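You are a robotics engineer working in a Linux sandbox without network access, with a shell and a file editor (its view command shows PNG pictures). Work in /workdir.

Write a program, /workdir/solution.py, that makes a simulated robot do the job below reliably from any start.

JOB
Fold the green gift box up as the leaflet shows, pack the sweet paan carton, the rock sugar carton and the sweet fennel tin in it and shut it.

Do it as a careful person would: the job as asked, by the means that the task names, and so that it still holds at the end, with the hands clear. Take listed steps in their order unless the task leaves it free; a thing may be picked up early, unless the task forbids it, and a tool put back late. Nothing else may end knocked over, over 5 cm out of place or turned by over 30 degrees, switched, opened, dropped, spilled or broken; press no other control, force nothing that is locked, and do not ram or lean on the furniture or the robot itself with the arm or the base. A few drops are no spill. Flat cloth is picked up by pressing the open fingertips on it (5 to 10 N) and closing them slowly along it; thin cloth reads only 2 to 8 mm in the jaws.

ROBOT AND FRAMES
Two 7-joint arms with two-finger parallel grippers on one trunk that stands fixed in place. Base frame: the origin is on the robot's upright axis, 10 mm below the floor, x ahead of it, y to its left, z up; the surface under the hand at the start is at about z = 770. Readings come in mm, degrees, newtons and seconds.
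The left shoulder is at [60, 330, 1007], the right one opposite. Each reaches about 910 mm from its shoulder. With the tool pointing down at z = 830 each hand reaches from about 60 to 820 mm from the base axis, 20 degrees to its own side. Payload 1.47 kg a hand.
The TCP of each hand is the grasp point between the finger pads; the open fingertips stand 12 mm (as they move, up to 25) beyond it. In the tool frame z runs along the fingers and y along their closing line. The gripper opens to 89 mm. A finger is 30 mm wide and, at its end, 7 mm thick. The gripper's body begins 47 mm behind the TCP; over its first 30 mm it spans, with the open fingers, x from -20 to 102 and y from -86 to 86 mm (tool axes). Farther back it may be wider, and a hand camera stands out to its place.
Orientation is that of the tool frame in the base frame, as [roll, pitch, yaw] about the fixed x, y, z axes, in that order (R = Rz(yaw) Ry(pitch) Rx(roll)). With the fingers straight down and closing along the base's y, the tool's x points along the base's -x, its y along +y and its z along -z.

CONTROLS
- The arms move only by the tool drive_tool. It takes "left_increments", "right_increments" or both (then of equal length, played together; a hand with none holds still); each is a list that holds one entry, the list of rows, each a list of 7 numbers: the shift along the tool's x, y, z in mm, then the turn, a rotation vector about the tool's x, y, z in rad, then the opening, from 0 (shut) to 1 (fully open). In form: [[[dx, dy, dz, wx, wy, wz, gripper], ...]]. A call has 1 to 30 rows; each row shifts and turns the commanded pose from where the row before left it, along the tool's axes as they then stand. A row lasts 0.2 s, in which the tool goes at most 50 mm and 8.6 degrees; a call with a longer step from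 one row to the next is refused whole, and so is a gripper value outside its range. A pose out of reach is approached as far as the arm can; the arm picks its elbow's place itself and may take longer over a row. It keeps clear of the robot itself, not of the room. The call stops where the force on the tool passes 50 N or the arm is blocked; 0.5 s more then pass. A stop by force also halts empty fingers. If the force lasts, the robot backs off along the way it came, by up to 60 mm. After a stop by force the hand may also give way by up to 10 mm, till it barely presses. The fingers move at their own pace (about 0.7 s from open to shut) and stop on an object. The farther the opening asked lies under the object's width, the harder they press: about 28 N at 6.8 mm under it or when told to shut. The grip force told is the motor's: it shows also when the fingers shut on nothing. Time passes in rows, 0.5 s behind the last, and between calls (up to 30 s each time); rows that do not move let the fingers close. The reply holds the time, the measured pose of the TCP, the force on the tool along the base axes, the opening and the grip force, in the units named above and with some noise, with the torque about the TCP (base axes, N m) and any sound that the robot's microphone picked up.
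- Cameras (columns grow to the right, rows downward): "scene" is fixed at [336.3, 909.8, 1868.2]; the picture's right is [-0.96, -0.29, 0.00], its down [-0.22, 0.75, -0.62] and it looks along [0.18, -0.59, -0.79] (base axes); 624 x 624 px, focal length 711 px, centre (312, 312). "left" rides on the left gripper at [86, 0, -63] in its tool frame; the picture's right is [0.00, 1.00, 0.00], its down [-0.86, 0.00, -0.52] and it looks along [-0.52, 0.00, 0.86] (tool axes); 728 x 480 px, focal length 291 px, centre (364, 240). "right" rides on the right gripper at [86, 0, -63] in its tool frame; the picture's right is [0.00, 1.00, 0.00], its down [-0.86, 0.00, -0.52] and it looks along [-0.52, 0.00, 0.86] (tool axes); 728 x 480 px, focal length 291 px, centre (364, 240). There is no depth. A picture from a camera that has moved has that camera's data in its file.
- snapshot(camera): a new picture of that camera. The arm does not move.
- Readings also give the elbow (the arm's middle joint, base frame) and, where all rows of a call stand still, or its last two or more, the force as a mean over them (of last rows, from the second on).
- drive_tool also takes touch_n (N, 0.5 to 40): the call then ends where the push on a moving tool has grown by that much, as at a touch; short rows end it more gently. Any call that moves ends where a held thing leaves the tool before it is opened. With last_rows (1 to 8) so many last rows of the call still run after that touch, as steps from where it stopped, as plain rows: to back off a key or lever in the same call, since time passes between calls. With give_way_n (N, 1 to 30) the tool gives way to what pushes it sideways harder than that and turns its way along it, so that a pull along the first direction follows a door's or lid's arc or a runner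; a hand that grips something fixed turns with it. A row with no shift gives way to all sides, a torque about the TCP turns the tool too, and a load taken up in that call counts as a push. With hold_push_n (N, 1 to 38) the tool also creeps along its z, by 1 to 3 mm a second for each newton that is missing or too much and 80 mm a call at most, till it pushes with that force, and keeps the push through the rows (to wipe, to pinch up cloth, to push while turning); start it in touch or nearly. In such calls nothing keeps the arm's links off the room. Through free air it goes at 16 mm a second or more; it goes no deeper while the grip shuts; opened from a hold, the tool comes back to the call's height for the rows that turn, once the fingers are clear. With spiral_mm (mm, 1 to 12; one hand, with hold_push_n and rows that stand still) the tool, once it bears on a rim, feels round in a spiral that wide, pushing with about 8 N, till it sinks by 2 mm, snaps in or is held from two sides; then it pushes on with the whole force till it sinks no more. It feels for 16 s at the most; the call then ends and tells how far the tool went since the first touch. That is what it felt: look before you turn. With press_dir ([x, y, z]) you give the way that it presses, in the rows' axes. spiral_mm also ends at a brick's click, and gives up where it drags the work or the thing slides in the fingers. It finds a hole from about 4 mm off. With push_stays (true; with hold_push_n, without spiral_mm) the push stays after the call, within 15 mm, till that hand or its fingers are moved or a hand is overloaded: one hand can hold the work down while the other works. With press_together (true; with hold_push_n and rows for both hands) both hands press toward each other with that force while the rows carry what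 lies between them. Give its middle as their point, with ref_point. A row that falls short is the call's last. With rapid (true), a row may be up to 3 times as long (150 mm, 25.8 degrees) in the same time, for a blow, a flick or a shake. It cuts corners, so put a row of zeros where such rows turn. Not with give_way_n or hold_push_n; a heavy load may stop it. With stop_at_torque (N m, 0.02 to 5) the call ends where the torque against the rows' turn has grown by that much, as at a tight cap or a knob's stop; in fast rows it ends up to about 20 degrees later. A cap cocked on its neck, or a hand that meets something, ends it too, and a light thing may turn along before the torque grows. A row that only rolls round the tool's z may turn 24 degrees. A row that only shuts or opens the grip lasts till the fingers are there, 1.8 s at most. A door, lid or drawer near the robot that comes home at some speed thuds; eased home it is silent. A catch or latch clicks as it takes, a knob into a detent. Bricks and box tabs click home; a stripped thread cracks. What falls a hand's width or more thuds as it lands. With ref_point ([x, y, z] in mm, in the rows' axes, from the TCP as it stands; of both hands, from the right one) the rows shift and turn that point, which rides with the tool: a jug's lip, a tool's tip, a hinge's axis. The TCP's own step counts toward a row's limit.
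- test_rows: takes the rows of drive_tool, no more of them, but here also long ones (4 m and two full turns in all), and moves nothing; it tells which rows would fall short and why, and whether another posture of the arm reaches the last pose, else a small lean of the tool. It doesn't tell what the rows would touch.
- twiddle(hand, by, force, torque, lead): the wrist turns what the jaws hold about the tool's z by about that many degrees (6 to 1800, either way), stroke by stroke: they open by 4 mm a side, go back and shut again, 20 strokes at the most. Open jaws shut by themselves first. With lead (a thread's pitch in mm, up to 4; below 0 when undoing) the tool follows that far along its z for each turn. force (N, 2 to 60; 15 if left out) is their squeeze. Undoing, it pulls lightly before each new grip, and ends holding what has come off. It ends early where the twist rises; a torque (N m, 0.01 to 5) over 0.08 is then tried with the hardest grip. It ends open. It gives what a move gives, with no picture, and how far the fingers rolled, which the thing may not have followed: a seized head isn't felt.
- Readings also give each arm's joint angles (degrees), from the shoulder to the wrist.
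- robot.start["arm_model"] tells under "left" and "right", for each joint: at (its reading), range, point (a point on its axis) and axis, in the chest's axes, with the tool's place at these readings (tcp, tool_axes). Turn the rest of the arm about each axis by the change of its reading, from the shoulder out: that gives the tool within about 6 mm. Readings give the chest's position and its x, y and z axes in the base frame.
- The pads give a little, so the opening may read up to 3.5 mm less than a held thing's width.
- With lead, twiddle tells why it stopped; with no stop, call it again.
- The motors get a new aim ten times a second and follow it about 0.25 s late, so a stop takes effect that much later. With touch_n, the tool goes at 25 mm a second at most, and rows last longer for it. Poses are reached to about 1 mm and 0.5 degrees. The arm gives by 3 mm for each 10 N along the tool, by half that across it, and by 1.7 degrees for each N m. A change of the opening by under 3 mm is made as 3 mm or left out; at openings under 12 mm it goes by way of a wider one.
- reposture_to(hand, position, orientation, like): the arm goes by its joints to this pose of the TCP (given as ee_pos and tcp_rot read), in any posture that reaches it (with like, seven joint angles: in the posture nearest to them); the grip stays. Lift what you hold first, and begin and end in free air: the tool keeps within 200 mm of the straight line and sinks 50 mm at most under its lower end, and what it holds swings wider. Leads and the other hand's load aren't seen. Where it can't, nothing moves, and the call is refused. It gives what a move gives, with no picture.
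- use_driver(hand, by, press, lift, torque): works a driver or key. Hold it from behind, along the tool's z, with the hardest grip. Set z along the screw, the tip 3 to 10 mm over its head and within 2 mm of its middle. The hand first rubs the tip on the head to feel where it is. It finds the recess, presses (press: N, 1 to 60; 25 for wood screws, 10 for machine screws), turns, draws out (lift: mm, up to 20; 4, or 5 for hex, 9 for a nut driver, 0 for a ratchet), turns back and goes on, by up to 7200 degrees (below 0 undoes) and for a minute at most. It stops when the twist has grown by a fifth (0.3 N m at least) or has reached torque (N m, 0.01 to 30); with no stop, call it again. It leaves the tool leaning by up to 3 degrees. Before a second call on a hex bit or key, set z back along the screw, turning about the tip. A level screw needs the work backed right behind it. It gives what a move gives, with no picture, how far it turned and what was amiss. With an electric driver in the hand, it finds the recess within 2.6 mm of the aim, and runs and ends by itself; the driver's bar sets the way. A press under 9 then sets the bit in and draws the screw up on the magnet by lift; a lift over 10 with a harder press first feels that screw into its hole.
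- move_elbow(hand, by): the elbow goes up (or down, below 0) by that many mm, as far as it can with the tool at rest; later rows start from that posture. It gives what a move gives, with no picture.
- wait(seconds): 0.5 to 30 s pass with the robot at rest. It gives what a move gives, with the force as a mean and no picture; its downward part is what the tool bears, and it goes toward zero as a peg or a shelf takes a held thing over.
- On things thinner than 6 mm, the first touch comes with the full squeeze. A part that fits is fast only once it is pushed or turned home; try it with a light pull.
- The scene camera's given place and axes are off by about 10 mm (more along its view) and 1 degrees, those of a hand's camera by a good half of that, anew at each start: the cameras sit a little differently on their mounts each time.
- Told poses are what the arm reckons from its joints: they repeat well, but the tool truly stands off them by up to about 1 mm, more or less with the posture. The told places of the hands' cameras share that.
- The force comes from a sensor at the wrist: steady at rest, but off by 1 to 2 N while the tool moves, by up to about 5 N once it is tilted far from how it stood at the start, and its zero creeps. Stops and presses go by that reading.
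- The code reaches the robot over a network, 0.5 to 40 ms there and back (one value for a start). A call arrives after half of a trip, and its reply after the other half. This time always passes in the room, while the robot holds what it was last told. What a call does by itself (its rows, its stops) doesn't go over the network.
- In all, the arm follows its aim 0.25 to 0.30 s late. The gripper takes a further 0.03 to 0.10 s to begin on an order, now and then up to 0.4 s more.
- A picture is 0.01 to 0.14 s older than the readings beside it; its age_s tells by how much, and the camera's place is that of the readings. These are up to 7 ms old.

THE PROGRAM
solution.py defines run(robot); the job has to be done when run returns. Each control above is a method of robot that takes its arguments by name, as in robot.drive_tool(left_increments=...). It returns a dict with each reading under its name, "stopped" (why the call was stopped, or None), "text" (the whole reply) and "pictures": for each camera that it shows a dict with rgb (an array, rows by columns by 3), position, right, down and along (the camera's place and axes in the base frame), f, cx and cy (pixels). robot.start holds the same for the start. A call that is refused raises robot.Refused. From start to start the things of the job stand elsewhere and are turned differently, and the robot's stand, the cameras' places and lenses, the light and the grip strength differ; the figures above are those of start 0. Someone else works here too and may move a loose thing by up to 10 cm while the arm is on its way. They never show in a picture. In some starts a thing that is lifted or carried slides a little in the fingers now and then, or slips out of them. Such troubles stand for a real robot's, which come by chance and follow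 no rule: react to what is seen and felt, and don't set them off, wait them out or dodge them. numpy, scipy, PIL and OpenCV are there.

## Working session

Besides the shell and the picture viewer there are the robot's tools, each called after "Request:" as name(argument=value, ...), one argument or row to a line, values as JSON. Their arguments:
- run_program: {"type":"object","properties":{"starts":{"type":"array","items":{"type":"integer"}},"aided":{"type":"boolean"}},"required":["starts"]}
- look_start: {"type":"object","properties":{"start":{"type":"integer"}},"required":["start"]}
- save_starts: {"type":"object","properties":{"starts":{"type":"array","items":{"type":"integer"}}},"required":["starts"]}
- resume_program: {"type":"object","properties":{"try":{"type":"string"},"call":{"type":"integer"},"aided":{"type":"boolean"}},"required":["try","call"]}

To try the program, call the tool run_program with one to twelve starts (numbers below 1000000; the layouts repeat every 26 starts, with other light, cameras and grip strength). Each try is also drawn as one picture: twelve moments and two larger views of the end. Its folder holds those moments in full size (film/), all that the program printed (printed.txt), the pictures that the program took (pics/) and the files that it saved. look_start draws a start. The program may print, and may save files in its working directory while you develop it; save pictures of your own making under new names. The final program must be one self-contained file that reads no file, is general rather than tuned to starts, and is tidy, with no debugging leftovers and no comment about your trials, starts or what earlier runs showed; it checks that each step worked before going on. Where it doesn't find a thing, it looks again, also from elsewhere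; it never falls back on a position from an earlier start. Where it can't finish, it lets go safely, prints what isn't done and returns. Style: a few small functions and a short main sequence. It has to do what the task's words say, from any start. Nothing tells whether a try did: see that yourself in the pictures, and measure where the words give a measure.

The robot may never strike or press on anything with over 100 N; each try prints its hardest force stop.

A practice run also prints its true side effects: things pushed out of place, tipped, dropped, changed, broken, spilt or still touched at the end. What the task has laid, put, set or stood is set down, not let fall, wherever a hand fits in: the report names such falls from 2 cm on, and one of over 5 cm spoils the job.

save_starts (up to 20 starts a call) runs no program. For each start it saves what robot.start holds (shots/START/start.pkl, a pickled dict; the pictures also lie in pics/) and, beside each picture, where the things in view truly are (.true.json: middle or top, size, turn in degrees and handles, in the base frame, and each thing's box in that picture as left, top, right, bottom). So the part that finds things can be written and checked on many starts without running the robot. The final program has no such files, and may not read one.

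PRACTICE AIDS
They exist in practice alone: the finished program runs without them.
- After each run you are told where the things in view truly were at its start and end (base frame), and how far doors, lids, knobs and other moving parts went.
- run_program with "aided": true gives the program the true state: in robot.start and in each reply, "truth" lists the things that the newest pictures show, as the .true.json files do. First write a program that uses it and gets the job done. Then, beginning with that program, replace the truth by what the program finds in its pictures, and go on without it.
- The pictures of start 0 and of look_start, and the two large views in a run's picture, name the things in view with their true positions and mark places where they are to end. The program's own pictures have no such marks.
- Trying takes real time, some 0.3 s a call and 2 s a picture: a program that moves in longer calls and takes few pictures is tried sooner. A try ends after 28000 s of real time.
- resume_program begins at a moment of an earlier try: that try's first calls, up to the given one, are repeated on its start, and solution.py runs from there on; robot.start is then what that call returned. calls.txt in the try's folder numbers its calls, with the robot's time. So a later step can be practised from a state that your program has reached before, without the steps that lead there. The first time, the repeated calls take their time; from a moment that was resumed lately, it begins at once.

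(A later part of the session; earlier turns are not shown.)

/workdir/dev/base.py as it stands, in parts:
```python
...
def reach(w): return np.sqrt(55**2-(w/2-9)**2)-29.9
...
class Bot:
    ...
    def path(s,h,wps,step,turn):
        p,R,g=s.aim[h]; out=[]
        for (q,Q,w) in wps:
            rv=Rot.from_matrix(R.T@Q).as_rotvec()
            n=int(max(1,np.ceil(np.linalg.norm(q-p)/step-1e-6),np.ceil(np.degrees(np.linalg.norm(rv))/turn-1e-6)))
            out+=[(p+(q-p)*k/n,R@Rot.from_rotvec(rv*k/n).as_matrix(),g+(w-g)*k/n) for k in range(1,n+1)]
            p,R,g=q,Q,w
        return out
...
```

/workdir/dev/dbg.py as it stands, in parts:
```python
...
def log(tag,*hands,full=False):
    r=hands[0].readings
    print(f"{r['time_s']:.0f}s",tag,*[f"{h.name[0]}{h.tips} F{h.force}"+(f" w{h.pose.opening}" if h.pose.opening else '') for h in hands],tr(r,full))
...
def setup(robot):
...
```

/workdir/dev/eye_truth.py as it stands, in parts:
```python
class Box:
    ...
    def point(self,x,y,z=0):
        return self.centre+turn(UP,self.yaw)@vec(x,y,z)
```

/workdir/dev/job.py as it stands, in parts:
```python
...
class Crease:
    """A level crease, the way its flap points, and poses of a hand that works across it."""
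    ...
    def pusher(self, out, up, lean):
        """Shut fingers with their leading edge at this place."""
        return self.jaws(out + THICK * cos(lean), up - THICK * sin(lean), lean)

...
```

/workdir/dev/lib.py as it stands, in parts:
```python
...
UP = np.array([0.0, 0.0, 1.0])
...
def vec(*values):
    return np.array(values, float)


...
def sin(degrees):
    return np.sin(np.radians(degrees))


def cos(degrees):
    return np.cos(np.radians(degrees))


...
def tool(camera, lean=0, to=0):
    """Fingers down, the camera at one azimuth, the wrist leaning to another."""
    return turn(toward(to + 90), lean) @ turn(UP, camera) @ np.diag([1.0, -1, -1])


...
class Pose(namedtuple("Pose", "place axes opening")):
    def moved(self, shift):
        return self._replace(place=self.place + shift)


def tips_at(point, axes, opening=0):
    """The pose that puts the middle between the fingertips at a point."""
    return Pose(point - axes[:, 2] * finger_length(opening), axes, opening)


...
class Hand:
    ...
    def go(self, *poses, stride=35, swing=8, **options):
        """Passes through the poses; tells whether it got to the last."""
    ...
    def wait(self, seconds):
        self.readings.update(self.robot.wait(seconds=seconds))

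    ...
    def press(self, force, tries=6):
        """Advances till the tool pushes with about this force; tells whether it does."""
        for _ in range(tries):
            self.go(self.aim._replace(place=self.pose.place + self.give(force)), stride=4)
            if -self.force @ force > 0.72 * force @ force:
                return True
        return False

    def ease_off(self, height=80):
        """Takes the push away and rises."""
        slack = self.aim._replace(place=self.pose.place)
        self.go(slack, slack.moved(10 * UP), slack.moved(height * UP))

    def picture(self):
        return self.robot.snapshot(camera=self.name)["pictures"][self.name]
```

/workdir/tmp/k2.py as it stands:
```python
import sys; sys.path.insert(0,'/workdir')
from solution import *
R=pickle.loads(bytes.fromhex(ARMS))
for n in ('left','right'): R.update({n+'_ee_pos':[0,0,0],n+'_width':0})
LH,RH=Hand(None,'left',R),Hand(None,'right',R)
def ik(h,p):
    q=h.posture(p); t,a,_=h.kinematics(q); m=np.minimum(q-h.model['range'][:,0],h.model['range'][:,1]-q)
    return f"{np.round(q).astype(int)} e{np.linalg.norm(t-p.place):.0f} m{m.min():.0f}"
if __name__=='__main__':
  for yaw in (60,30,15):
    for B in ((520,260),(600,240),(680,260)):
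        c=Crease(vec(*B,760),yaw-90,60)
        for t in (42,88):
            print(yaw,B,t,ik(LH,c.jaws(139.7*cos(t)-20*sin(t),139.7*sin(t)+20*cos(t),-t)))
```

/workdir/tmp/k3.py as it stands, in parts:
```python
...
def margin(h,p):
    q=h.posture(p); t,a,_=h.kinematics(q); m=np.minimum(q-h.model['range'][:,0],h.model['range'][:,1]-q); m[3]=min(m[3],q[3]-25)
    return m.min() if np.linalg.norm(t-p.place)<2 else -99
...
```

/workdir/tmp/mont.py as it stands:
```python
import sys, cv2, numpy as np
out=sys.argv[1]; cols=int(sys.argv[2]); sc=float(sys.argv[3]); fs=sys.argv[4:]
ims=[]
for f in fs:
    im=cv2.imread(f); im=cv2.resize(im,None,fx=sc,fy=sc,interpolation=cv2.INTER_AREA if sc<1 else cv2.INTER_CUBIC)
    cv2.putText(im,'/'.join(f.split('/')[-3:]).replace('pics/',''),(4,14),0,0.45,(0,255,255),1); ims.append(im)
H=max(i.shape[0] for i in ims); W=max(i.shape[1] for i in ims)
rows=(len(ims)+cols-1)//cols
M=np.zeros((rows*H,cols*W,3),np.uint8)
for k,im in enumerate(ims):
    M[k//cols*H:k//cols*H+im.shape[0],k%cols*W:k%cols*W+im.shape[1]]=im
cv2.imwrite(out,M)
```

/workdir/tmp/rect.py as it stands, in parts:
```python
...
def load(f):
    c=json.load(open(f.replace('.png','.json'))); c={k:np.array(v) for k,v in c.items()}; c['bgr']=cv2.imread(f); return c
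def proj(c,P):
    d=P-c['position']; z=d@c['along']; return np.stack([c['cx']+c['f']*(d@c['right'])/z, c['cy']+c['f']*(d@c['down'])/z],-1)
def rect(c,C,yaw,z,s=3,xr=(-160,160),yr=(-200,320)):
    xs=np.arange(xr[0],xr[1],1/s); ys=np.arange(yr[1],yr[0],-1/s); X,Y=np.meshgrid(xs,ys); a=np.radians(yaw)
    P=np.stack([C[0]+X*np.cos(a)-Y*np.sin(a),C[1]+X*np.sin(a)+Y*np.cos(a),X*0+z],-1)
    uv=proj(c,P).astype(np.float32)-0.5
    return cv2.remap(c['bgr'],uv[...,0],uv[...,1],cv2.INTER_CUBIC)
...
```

View /workdir/tmp/m.png

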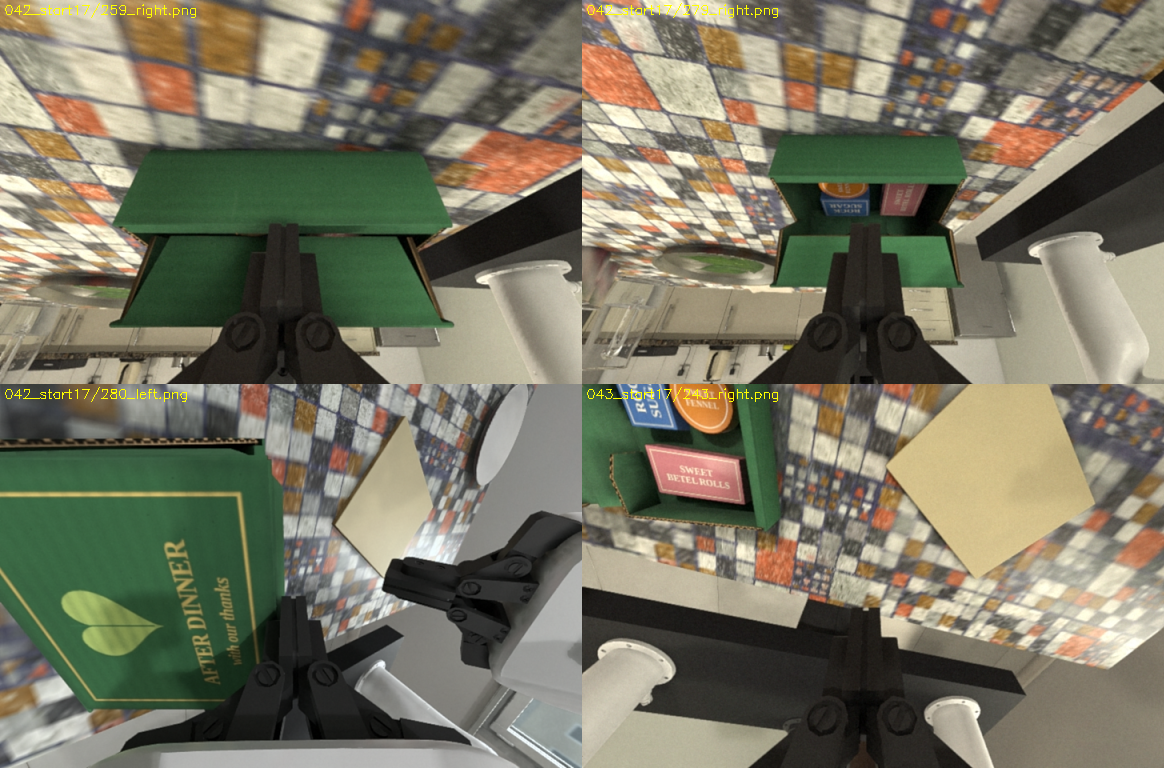

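```bash
cd /workdir && cat > dev/t23.py <<'EOF'
def run(robot):
    left,right=setup(robot); box=Box(left,752.0)
    b=Crease(box.point(0,71.5),box.yaw+90)
    at=lambda y,z,lean=25: tips_at(box.point(0,y,z),tool(box.yaw-90,lean,box.yaw-90))
    right.go(at(-73,110),at(-73,58)); right.go(at(-73,53),stride=3); right.press(-7*UP); log('hold',right)
    def lid(back,a,r=118,lean=35):
        e=back+a
        return b.pusher(49.1*cos(back)+r*cos(e)+1.5*sin(e),1.5+49.1*sin(back)+r*sin(e)-1.5*cos(e),lean)
    def corner(back): return lid(back,0,135).moved(15*lid(0,0,0).axes[:,2])
    left.go(corner(27).moved(90*UP),corner(27),corner(38),corner(46),corner(54),*[lid(a,0) for a in (62,70,78,86)],*[lid(90,a,118-a*1.2) for a in range(4,53,8)],stride=20); log('up',left,right)
    right.go(at(-73,58),at(-112,76,15),at(-112,77,0)); left.go(lid(90,60,55),lid(90,66,55),stride=8); log(66,left,right)
    def side(f): return at(-50.1-40*cos(f-24)-16.5,max(53,104.7-40*sin(f-24)-13),0)
    for f in (45,60,75,90,101):
        right.go(side(f-7),side(f),stride=4); log(f,left,right)
    right.picture()
    for a in (70,74,78):
        left.go(lid(90,a,55),stride=2); log(a,left,right)
    right.picture()
    right.go(at(-95,56,0),at(-120,130)); log('away',left,right)
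    for a in (84,88,90):
        left.go(lid(90,a,55),stride=2); log(a,left)
    for F in (15,25):
        left.press(-F*UP); log(F,left)
    left.wait(8)
    left.ease_off(); log('off',left); left.wait(10); right.picture(); left.picture(); log('end',left,full=True)
EOF
./mk t23
```

```text
(no output)
```

Request:
resume_program(
  try="043_start17",
  call=200,
  aided=true,
)

```text
start 17: the program ran to its end; ended at 461 s after 30 calls; force stops 0; side effects: none; picture: runs/044_start17/film.png
truly, at the start (base frame, mm): green gift box middle [563.0, 159.0, 754.0], turned 75.0 degrees; sweet paan carton middle [587.0, -141.0, 771.0], turned -122.0 degrees; green gift box inside top [561.0, 159.0, 755.0], turned 75.0 degrees; rock sugar carton middle [525.0, -85.0, 770.0], turned -122.0 degrees; sweet fennel tin middle [476.0, -182.0, 770.0], turned -122.0 degrees; sweets board middle [534.0, -150.0, 756.0], turned -122.0 degrees; green gift box back wall middle [469.0, 183.0, 754.0], turned to -0.0 degrees (shut 90.0, open 0.0); green gift box lid middle [381.0, 206.0, 754.0], turned to -0.0 degrees (shut 90.0, open 0.0); green gift box left side middle [536.0, 56.0, 754.0], turned to -0.0 degrees (shut 90.0, open 0.0); green gift box left back ear middle [443.0, 80.0, 754.0], turned to 0.0 degrees (shut 90.0, open 0.0); green gift box left lid wing middle [354.0, 114.0, 754.0], turned to 0.0 degrees (shut 90.0, open 0.0); green gift box right lid wing middle [403.0, 299.0, 754.0], turned to 0.0 degrees (shut 90.0, open 0.0); green gift box right back ear middle [497.0, 285.0, 754.0], turned to 0.0 degrees (shut 90.0, open 0.0); green gift box lid flap middle [298.0, 228.0, 754.0], turned to -0.0 degrees (shut 90.0, open 0.0); green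 gift box left front ear middle [630.0, 31.0, 754.0], turned to -0.0 degrees (shut 90.0, open 0.0); green gift box right side middle [589.0, 261.0, 754.0], turned to -0.0 degrees (shut 90.0, open 0.0)
truly, at the end (base frame, mm): green gift box middle [499.0, 168.0, 754.0], turned 10.0 degrees; green gift box lid middle [498.0, 173.0, 799.0], turned to 93.2 degrees (shut 90.0, open 0.0); green gift box wall top middle [510.0, 100.0, 803.0], turned to 86.8 degrees (shut 90.0, open 0.0); green gift box back wall middle [487.0, 239.0, 778.0], turned to 89.7 degrees (shut 90.0, open 0.0); green gift box front wall middle [511.0, 97.0, 778.0], turned to 89.4 degrees (shut 90.0, open 0.0); green gift box right back ear middle [541.0, 245.0, 778.0], turned to 89.6 degrees (shut 90.0, open 0.0); green gift box inner wall middle [510.0, 104.0, 779.0], turned to 92.3 degrees (shut 90.0, open 0.0); green gift box lid flap middle [509.0, 108.0, 776.0], turned to 86.9 degrees (shut 90.0, open 0.0); green gift box right front ear middle [562.0, 109.0, 778.0], turned to 89.6 degrees (shut 90.0, open 0.0); green gift box left lid wing middle [423.0, 158.0, 781.0], turned to 91.3 degrees (shut 90.0, open 0.0); green gift box right lid wing middle [574.0, 184.0, 781.0], turned to 89.8 degrees (shut 90.0, open 0.0); green gift box right side middle [579.0, 182.0, 778.0], turned to 89.5 degrees (shut 90.0, open 0.0); green gift box left side middle [418.0, 154.0, 778.0], turned to 89.5 degrees (shut 90.0, open 0.0); sweets board middle [534.0, -150.0, 756.0], turned -122.0 degrees; steel cup of fennel seeds middle [762.0, -144.0, 772.0], turned -92.0 degrees; steel cup of rock sugar middle [852.0, -151.0, 772.0], turned -92.0 degrees
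truly, parts that move: green gift box back wall turns from 90 (shut) to 0 (open) degrees: -0 at the start, -0 to 90.5 on the way, 89.7 at the end; green gift box lid turns from 90 (shut) to 0 (open) degrees: -0 at the start, -0.2 to 93.2 on the way, 93.2 at the end; green gift box left side turns from 90 (shut) to 0 (open) degrees: -0 at the start, -0 to 89.5 on the way, 89.5 at the end; green gift box left back ear turns from 90 (shut) to 0 (open) degrees: 0 at the start, 0 to 90.7 on the way, 89.6 at the end; green gift box left lid wing turns from 90 (shut) to 0 (open) degrees: 0 at the start, 0 to 163.1 on the way, 91.3 at the end; green gift box right lid wing turns from 90 (shut) to 0 (open) degrees: 0 at the start, 0 to 89.9 on the way, 89.8 at the end; green gift box right back ear turns from 90 (shut) to 0 (open) degrees: 0 at the start, 0 to 90.1 on the way, 89.6 at the end; green gift box lid flap turns from 90 (shut) to 0 (open) degrees: -0 at the start, -0 to 102.6 on the way, 86.9 at the end
414s hold r[510.   93.1 800.8] F[0.4 0.7 5.5] LBear:91
421s up l[492.4 203.1 835.4] F[-0.5  0.2  1.5] r[509.8  93.1 800.5] F[-1.5  0.1  6.3] Bwall:90 lid:50
424s 66 l[493.9 196.2 824.6] F[0.7 0.6 1.9] r[517.5  59.  829.7] F[-0.2  0.4 -0.6] [498, 168, 754] y10 t0 lid:64
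426s 45 l[493.6 196.1 824.1] F[-0.3  0.   2.2] r[516.4  66.6 829.4] F[ 0.1 -0.5 -0.3] flap:47 lid:65
427s 60 l[493.5 196.5 824.1] F[-0.6  0.7  1.7] r[515.6  71.6 820.5] F[ 0.1 -1.3 -0.3] flap:61 lid:66
428s 75 l[493.4 196.9 824. ] F[-1.2  1.5  1.3] r[514.6  78.3 813. ] F[ 0.  -1.8 -0.3] flap:75
430s 90 l[493.4 196.9 824. ] F[-1.4  1.9  1.3] r[513.   87.  807.1] F[ 0.4 -2.3 -0.7] flap:90
431s 101 l[493.4 196.9 824.2] F[-1.5  2.   1.5] r[511.7  94.1 804.9] F[ 0.3 -2.3 -0.8] flap:100
432s 70 l[493.9 195.3 822.6] F[-3.4  2.7  5.3] r[511.8  93.7 804.4] F[ 0.7 -2.2 -0.5] flap:102 in:92 lid:67
433s 74 l[494.2 193.8 818.1] F[-2.8  1.6  4.4] r[511.5  94.2 804.9] F[ 0.2 -1.9 -1.7] flap:103 lid:73
434s 78 l[494.4 192.9 815.5] F[-3.1  1.5  5.6] r[511.8  93.9 804.9] F[ 0.4 -2.2 -0.5] flap:102 lid:76
435s away l[494.6 192.8 814.1] F[-1.6  1.1  3. ] r[519.4  51.1 882.5] F[-0.3  0.5 -1.2] flap:97 lid:79
436s 84 l[494.8 191.5 808.2] F[-1.1  0.5  2.1] [499, 168, 754] y10 t0 flap:93 lid:87
437s 88 l[494.9 191.  804.3] F[-0.7  0.6  2.1] flap:88 lid:92
438s 90 l[494.8 191.1 803.9] F[-2.8  0.9  6. ] 
439s 15 l[494.9 191.1 803.5] F[-0.5  0.1 12.8] LBear:90 lid:93
440s 25 l[494.9 191.3 803.5] F[-3.7 -0.5 24.3] 
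450s off l[494.7 192.2 883.6] F[-0.7 -0.6 -0.9] flap:87
460s end l[494.9 192.1 883.6] F[-0.6 -0.2 -0.7] Bwall:90 Fwall:89 LBear:90 Lside:90 Lwing:91 RBear:90 Rside:90 Rwing:90 [499, 168, 754] y10 t0 flap:87 in:92 lid:93 top:87
```

```bash
cd /workdir && cp dev/t23.py dev/t23_ok.py
cat tmp/rect.py tmp/top.py; python3 tmp/top.py; ls tmp
```

```text
import json,cv2,numpy as np
def load(f):
    c=json.load(open(f.replace('.png','.json'))); c={k:np.array(v) for k,v in c.items()}; c['bgr']=cv2.imread(f); return c
def proj(c,P):
    d=P-c['position']; z=d@c['along']; return np.stack([c['cx']+c['f']*(d@c['right'])/z, c['cy']+c['f']*(d@c['down'])/z],-1)
def rect(c,C,yaw,z,s=3,xr=(-160,160),yr=(-200,320)):
    xs=np.arange(xr[0],xr[1],1/s); ys=np.arange(yr[1],yr[0],-1/s); X,Y=np.meshgrid(xs,ys); a=np.radians(yaw)
    P=np.stack([C[0]+X*np.cos(a)-Y*np.sin(a),C[1]+X*np.sin(a)+Y*np.cos(a),X*0+z],-1)
    uv=proj(c,P).astype(np.float32)-0.5
    return cv2.remap(c['bgr'],uv[...,0],uv[...,1],cv2.INTER_CUBIC)
if __name__=='__main__':
    ims=[]
    for f in ['018','022']:
        im=rect(load(f'runs/004_start0/pics/{f}_left.png'),[575.7,216.8],59.4,773)
        ims.append(im)
    a=rect(load(f'runs/004_start0/pics/035_left.png'),[575.7,216.8],59.4,773); ims[1][:600]=a[:600]
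    for im in ims:
        for x in range(-160,160,20):
            for y in range(-200,320,20):
                cv2.circle(im,((x+160)*3,(320-y)*3),1+(x%100==0 and y%100==0)*2,(0,255,255),-1)
    cv2.imwrite('tmp/m.jpg',np.hstack(ims))
import sys; sys.path.insert(0,'tmp')
from rect import *
ims=[]
for s in range(26):
    T={t['name']:t for t in json.load(open(f'shots/{s}/pics/000_scene.true.json'))['things']}
    z=T['green gift box']['centre'][2]
    o=None
    for cam in ('scene','left'):
        im=rect(load(f'shots/{s}/pics/000_{cam}.png'),[0,0],-90,z,s=0.3,xr=(-850,450),yr=(200,1000))
        o=im if o is None else np.where(o.sum(2,keepdims=True)>0,o,im)
    for x in range(200,1000,100):
        for y in range(-400,850,100):
            cv2.circle(o,(int((850-y)*.3),int((1000-x)*.3)),3 if (x,y)==(500,0) else 1,(0,255,255),-1)
    cv2.circle(o,(int((850+330)*.3),int((1000-60)*.3)),int(800*.3),(255,0,0),1); cv2.putText(o,str(s),(4,20),0,0.7,(0,255,255),2); ims.append(o)
ims+=[ims[0]*0]*4
cv2.imwrite('tmp/m.jpg',np.vstack([np.hstack(ims[i:i+5]) for i in range(0,30,5)]))
fitc.py
k.py
k2.py
k3.py
kin.py
m.jpg
m.png
m2.jpg
m3.jpg
mont.py
parts.py
rect.py
top.py
```

View /workdir/tmp/m.jpg

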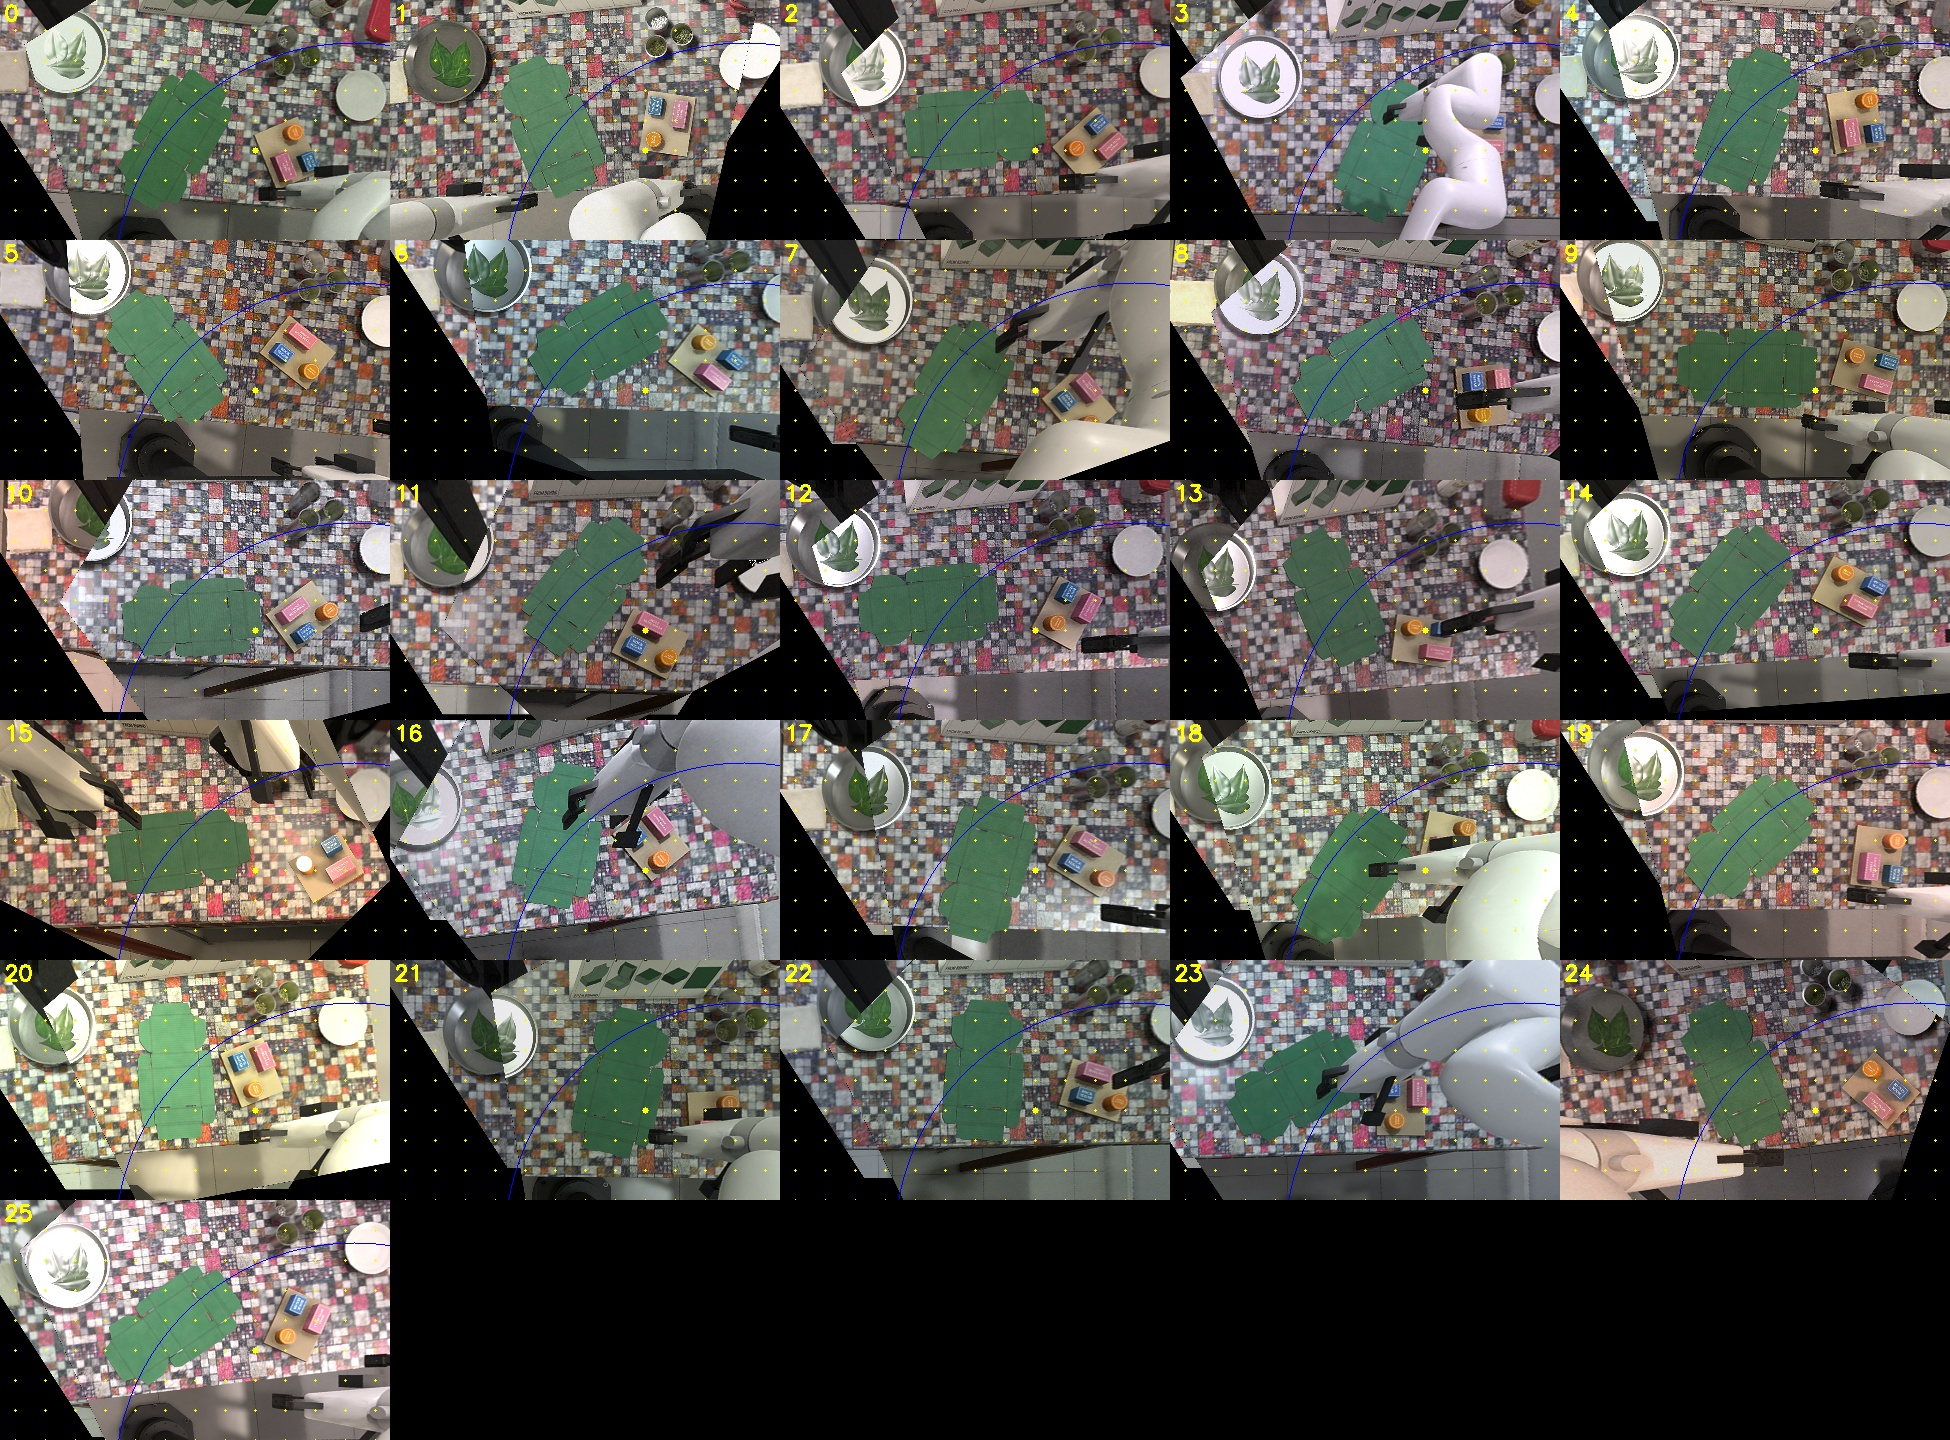

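```bash
cd /workdir && python3 -c "
import json,numpy as np,pickle
for s in range(26):
    T={}
    for c in ('scene','left','right'):
        T.update({t['name']:t for t in json.load(open(f'shots/{s}/pics/000_{c}.true.json'))['things']})
    b=T['green gift box']; d=T['sweets board']
    st=pickle.load(open(f'shots/{s}/start.pkl','rb'))
    it=[T[n] for n in ('sweet paan carton','rock sugar carton','sweet fennel tin')]
    print(s,[int(v) for v in b['centre']],int(b['yaw']),'board',[int(v) for v in d['centre'][:2]],int(d['yaw']),*[(int(t['centre'][0]),int(t['centre'][1]),int(t['yaw'])) for t in it],[t['size'] for t in it] if s<2 else '',[int(v) for v in st['left_ee_pos']],[int(v) for v in st['right_ee_pos']],[round(st['pictures'][c]['f']) for c in ('left','right')])
" | tr -d ','; cat tmp/kin.py tmp/k3.py | head -70
```

```text
0 [576 217 771] 59 board [481 -134] 23 (433 -111 23) (451 -192 23) (547 -142 23) [[90.0 46.0 21.0] [58.0 42.0 20.0] [54.0 54.0 20.0]] [340 193 1113] [377 -105 1079] [291 291]
1 [549 304 763] -68 board [603 -68] 171 (632 -114 171) (659 -35 171) (551 -28 171) [[90.0 46.0 21.0] [58.0 42.0 20.0] [54.0 54.0 20.0]] [408 217 1030] [438 -148 1046] [291 291]
2 [552 244 764] -177 board [488 -195] 130 (480 -248 130) (552 -207 130) (475 -131 130)  [352 168 1105] [420 -193 1048] [291 291]
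import sys; sys.path.insert(0,'/workdir/dev')
from base import *; from arms import ARMS
ST=pickle.loads(bytes.fromhex(ARMS)); AR={h:Arm(ST,h) for h in (L,Rr)}
def skel(h,q):
    t,Q,p,a=AR[h].fk(q); fa=a[4]*np.sign(a[4]@(p[3]-p[4]))
    chain=[p[1],p[2],p[3],p[4]+260*fa,p[4],p[6]-70*Q[:,2],p[6],t-60*Q[:,2]]
    names=['up','up2','fore1','fore','wr','fl','gr']
    return np.vstack([np.linspace(u,v,12) for u,v in zip(chain,chain[1:])]),np.repeat(names,12)
def clear(pl,pr):
    ql,el=AR[L].ik(*pl[:2]); qr,er=AR[Rr].ik(*pr[:2]); return dist(ql,qr)+f" L{np.round(ql).astype(int)} {el:.0f} R{np.round(qr).astype(int)} {er:.0f}"
def dist(ql,qr):
    A,n=skel(L,ql); B,m=skel(Rr,qr); D=np.linalg.norm(A[:,None]-B[None],axis=2); i,j=np.unravel_index(D.argmin(),D.shape)
    D2=D[:-12,:-12]; k,l=np.unravel_index(D2.argmin(),D2.shape)
    return f"{D.min():.0f}({n[i]},{m[j]}) arms {D2.min():.0f}({n[k]},{m[l]})"
if __name__=='__main__':
    ql,_=AR[L].ik(*at(V(523,198,773),tool(210,25,45),0)[:2]); print('event',dist(ql,V(60.2,26.6,14.0,102.1,-45.2,57.8,26.9)))
    for Cy in (170,280):
      C=V(510,Cy,764)
      for yaw,side in ((-90,0),(-90,25),(-70,0),(-70,15),(-55,0)):
        az=yaw-90; pl=at(C-15*dirn(az)+9*UP,tool(180,25,az-115),0)
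        for n,z,lean in ((183,30,35),(120,85,30),(40,60,15),(60,25,0)):
            R=Rot.from_rotvec(-np.radians(side)*dirn(az)).as_matrix()@tool(az+90,lean,az)
            print(Cy,yaw,side,n,clear(pl,at(C+n*dirn(az)+z*UP,R,0)))
import sys; sys.path.insert(0,'/workdir/tmp')
import kin
from k2 import *
def gap(pl,pr):
    A,n=kin.skel(kin.L,LH.posture(pl)); B,m=kin.skel(kin.Rr,RH.posture(pr)); D=np.linalg.norm(A[:,None]-B[None],axis=2)[:-12,:-12]
    return D.min()
def margin(h,p):
    q=h.posture(p); t,a,_=h.kinematics(q); m=np.minimum(q-h.model['range'][:,0],h.model['range'][:,1]-q); m[3]=min(m[3],q[3]-25)
    return m.min() if np.linalg.norm(t-p.place)<2 else -99
if __name__=='__main__':
  for W in ((430,250),(430,350),(500,200),(500,300),(570,250),(570,330)):
    s=str(W)
    for az in (0,30,45,60,120,135,150,-120,-135,-150):
        C=vec(*W,760); c=Crease(C+77*toward(az),az); pn=tips_at(C-30*toward(az),tool(c.camera,12,az+180))
        ps=[c.pusher(40,0,-3),c.pusher(-30,10,10),c.pusher(44,6,28)]
        w,h=(LH,RH) if az>=0 else (RH,LH)
        s+=f" |{az}: {min(gap(*((p,pn) if az>=0 else (pn,p))) for p in ps):.0f} {min(margin(w,p) for p in ps):.0f} {margin(h,pn):.0f}"
    print(s)Traceback (most recent call last):
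  File "<string>", line 7, in <module>
    b=T['green gift box']; d=T['sweets board']
                             ~^^^^^^^^^^^^^^^^
KeyError: 'sweets board'
```

```bash
cd /workdir && cat tmp/k2.py | head -12; cat > tmp/col.py <<'EOF'
import sys; sys.path.insert(0,'tmp')
from rect import *
np.set_printoptions(precision=2,suppress=True,linewidth=200)
R={}
for s in range(26):
  for cam in ('left','right'):
    T={t['name']:t for t in json.load(open(f'shots/{s}/pics/000_{cam}.true.json'))['things']}
    c=load(f'shots/{s}/pics/000_{cam}.png')
    for n in ('green gift box','sweet paan carton','rock sugar carton','sweet fennel tin','sweets board'):
        if n not in T: continue
        t=T[n]; a,b,h=t['size']; k=.47 if 'board' in n else .4
        uv=proj(c,np.array(t['centre']))
        if not(30<uv[0]<700 and 20<uv[1]<320): continue
        im=rect(c,t['centre'],t['yaw'],t['centre'][2]+h/2,1,(-a*k,a*k),(-b*k,b*k))
        m=np.median(im.reshape(-1,3),0); hsv=cv2.cvtColor((m/255).astype(np.float32)[None,None],cv2.COLOR_BGR2HSV)[0,0]
        if 'paan' in n and hsv[0]<100: hsv[0]+=360
        R.setdefault(n,[]).append(hsv)
for n,v in R.items(): print(n,len(v),*np.percentile(v,[0,10,50,90,100],axis=0).T)
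EOF
python3 tmp/col.py; cat > tmp/k4.py <<'EOF'
from k3 import *
print(LH.model['range'].tolist(),RH.model['range'].tolist())
for z in (760,960):
  print(z,[(x,int(margin(LH,tips_at(vec(x,330,z),tool(15))))) for x in (320,340,360,380,400,700,740,760,780)])
print([(c,int(margin(LH,tips_at(vec(500,250,760),tool(c))))) for c in range(-195,190,15) if abs(c)>130])
for lean in (-30,-15,15,30): print(lean,[(x,int(margin(LH,tips_at(vec(x-270*sin(lean),330,760),tool(15,lean,0))))) for x in (320,340,360,380,400,700,720,740,760,780,800)])
EOF
cd tmp && python3 k4.py; cd ..; python3 tmp/mont.py tmp/m.jpg 3 0.62 shots/{6,15,23}/pics/000_left.png shots/{6,15,24}/pics/000_right.png
```

```text
import sys; sys.path.insert(0,'/workdir')
from solution import *
R=pickle.loads(bytes.fromhex(ARMS))
for n in ('left','right'): R.update({n+'_ee_pos':[0,0,0],n+'_width':0})
LH,RH=Hand(None,'left',R),Hand(None,'right',R)
def ik(h,p):
    q=h.posture(p); t,a,_=h.kinematics(q); m=np.minimum(q-h.model['range'][:,0],h.model['range'][:,1]-q)
    return f"{np.round(q).astype(int)} e{np.linalg.norm(t-p.place):.0f} m{m.min():.0f}"
if __name__=='__main__':
  for yaw in (60,30,15):
    for B in ((520,260),(600,240),(680,260)):
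        c=Crease(vec(*B,760),yaw-90,60)
green gift box 48 [108.33 120.   135.68 155.3  165.33] [0.27 0.3  0.36 0.41 0.49] [0.33 0.37 0.5  0.59 0.75]
sweet paan carton 44 [288.81 327.58 346.72 361.33 372.86] [0.07 0.14 0.32 0.43 0.48] [0.55 0.67 0.83 0.96 1.  ]
rock sugar carton 42 [  0.   200.54 215.77 227.18 300.  ] [0.   0.11 0.36 0.48 0.62] [0.09 0.53 0.68 0.92 1.  ]
sweet fennel tin 48 [18.71 23.45 30.07 39.53 57.6 ] [0.11 0.32 0.61 0.75 0.86] [0.59 0.71 0.87 0.97 1.  ]
sweets board 48 [  0.    13.63  25.37  45.96 352.  ] [0.06 0.16 0.26 0.36 0.45] [0.47 0.53 0.65 0.79 0.9 ]
[[-175.0, 175.0], [-116.0, 118.0], [-175.0, 175.0], [-3.0, 181.0], [-175.0, 175.0], [-95.0, 178.0], [-175.0, 175.0]] [[-175.0, 175.0], [-116.0, 118.0], [-175.0, 175.0], [-3.0, 181.0], [-175.0, 175.0], [-95.0, 178.0], [-175.0, 175.0]]
760 [(320, 10), (340, 13), (360, 17), (380, 21), (400, 25), (700, 57), (740, 40), (760, 29), (780, 11)]
960 [(320, 30), (340, 33), (360, 35), (380, 38), (400, 41), (700, 39), (740, 11), (760, -99), (780, -99)]
[(-195, 0), (-180, 5), (-165, 20), (-150, 35), (-135, 47), (135, 29), (150, 14), (165, 0), (180, 5)]
-30 [(320, 12), (340, 16), (360, 20), (380, 24), (400, 28), (700, 53), (720, 44), (740, 34), (760, 21), (780, -99), (800, -99)]
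-15 [(320, 10), (340, 14), (360, 17), (380, 21), (400, 25), (700, 56), (720, 48), (740, 39), (760, 28), (780, 8), (800, -99)]
15 [(320, 10), (340, 14), (360, 18), (380, 22), (400, 26), (700, 55), (720, 48), (740, 38), (760, 27), (780, 4), (800, -99)]
30 [(320, 12), (340, 15), (360, 19), (380, 23), (400, 27), (700, 53), (720, 44), (740, 35), (760, 21), (780, -99), (800, -99)]
```

View /workdir/tmp/m.jpg

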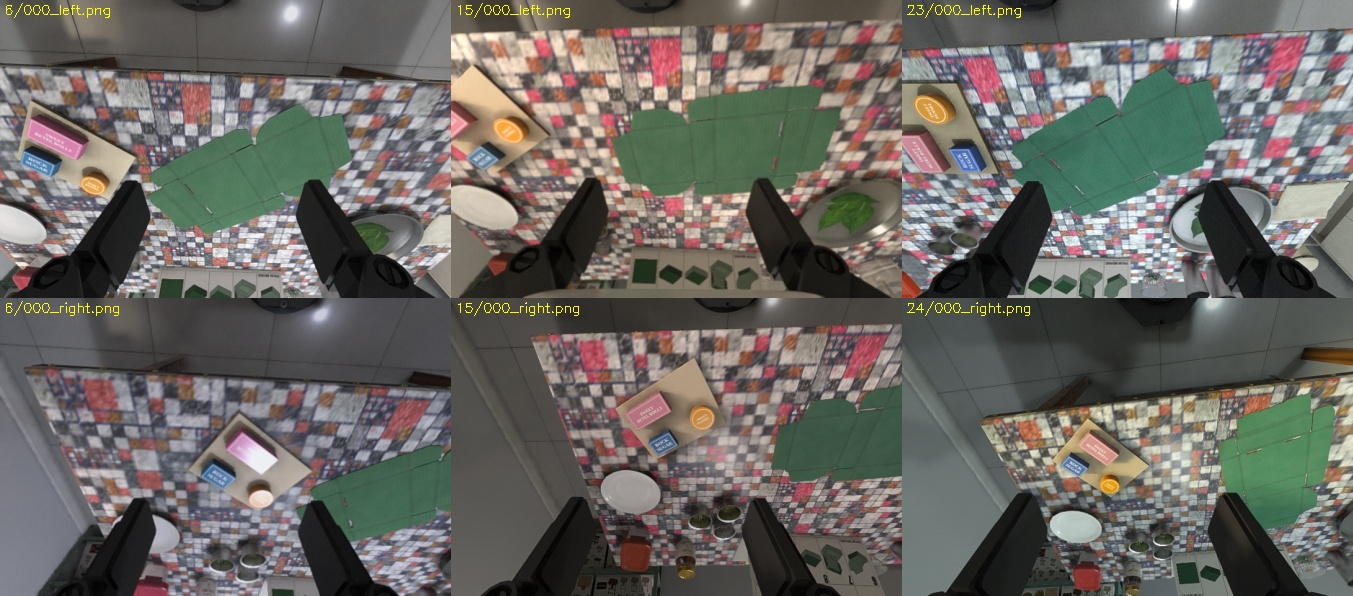

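```bash
cd /workdir && cat shots/6/pics/000_left.json; echo
sed -i "s|c=load(f'shots/{s}/pics/000_{cam}.png')|c=load(f'shots/{s}/pics/000_{cam}.png'); p=cv2.GaussianBlur(c['bgr'].astype(np.float32),(0,0),1); lo=p.min(2); w=np.median(p[(lo>np.percentile(lo,85))\&(p.max(2)<250)],0); c['bgr']=p*w.mean()/w|" tmp/col.py; sed -i "s|R.setdefault(n|if 'board' in n and hsv[0]>300: hsv[0]-=360\n        R.setdefault(n|" tmp/col.py; python3 tmp/col.py
cat > tmp/outl.py <<'EOF'
import sys; sys.path.insert(0,'tmp')
from rect import *
ims=[]
for f in ['018','035']:
    im=rect(load(f'runs/004_start0/pics/{f}_left.png'),[575.7,216.8],59.4,773,2.5,(-150,150),(-190,310))
    for x in range(-140,150,20):
        for y in range(-180,310,20):
            cv2.circle(im,(int((x+150)*2.5),int((310-y)*2.5)),1+(x%100==0 and y%100==0)*2,(0,255,255),-1)
    ims.append(im)
cv2.imwrite('tmp/m.jpg',np.hstack(ims))
EOF
python3 tmp/outl.py
```

```text
{"position": [362.2, 108.7, 1079.9], "right": [-0.0015, 1.0, -0.0014], "down": [0.8568, 0.002, 0.5157], "along": [0.5157, -0.0005, -0.8568], "f": 290.7, "cx": 364.0, "cy": 240.0, "age_s": 0.078}
green gift box 48 [131.91 135.57 144.03 153.2  155.95] [0.3  0.34 0.37 0.41 0.44] [0.33 0.38 0.5  0.58 0.7 ]
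sweet paan carton 44 [264.16 324.41 340.4  350.3  359.13] [0.07 0.13 0.29 0.37 0.42] [0.59 0.66 0.81 0.93 0.99]
rock sugar carton 42 [ 19.74 208.39 215.67 223.25 330.06] [0.01 0.12 0.4  0.45 0.51] [0.09 0.57 0.73 0.92 1.1 ]
sweet fennel tin 48 [ 21.03  24.46  30.63  39.06 104.37] [0.02 0.2  0.56 0.7  0.79] [0.62 0.69 0.86 0.94 1.02]
sweets board 48 [ 2.41 10.09 25.74 42.17 50.21] [0.09 0.15 0.2  0.28 0.36] [0.47 0.52 0.64 0.74 0.92]
```

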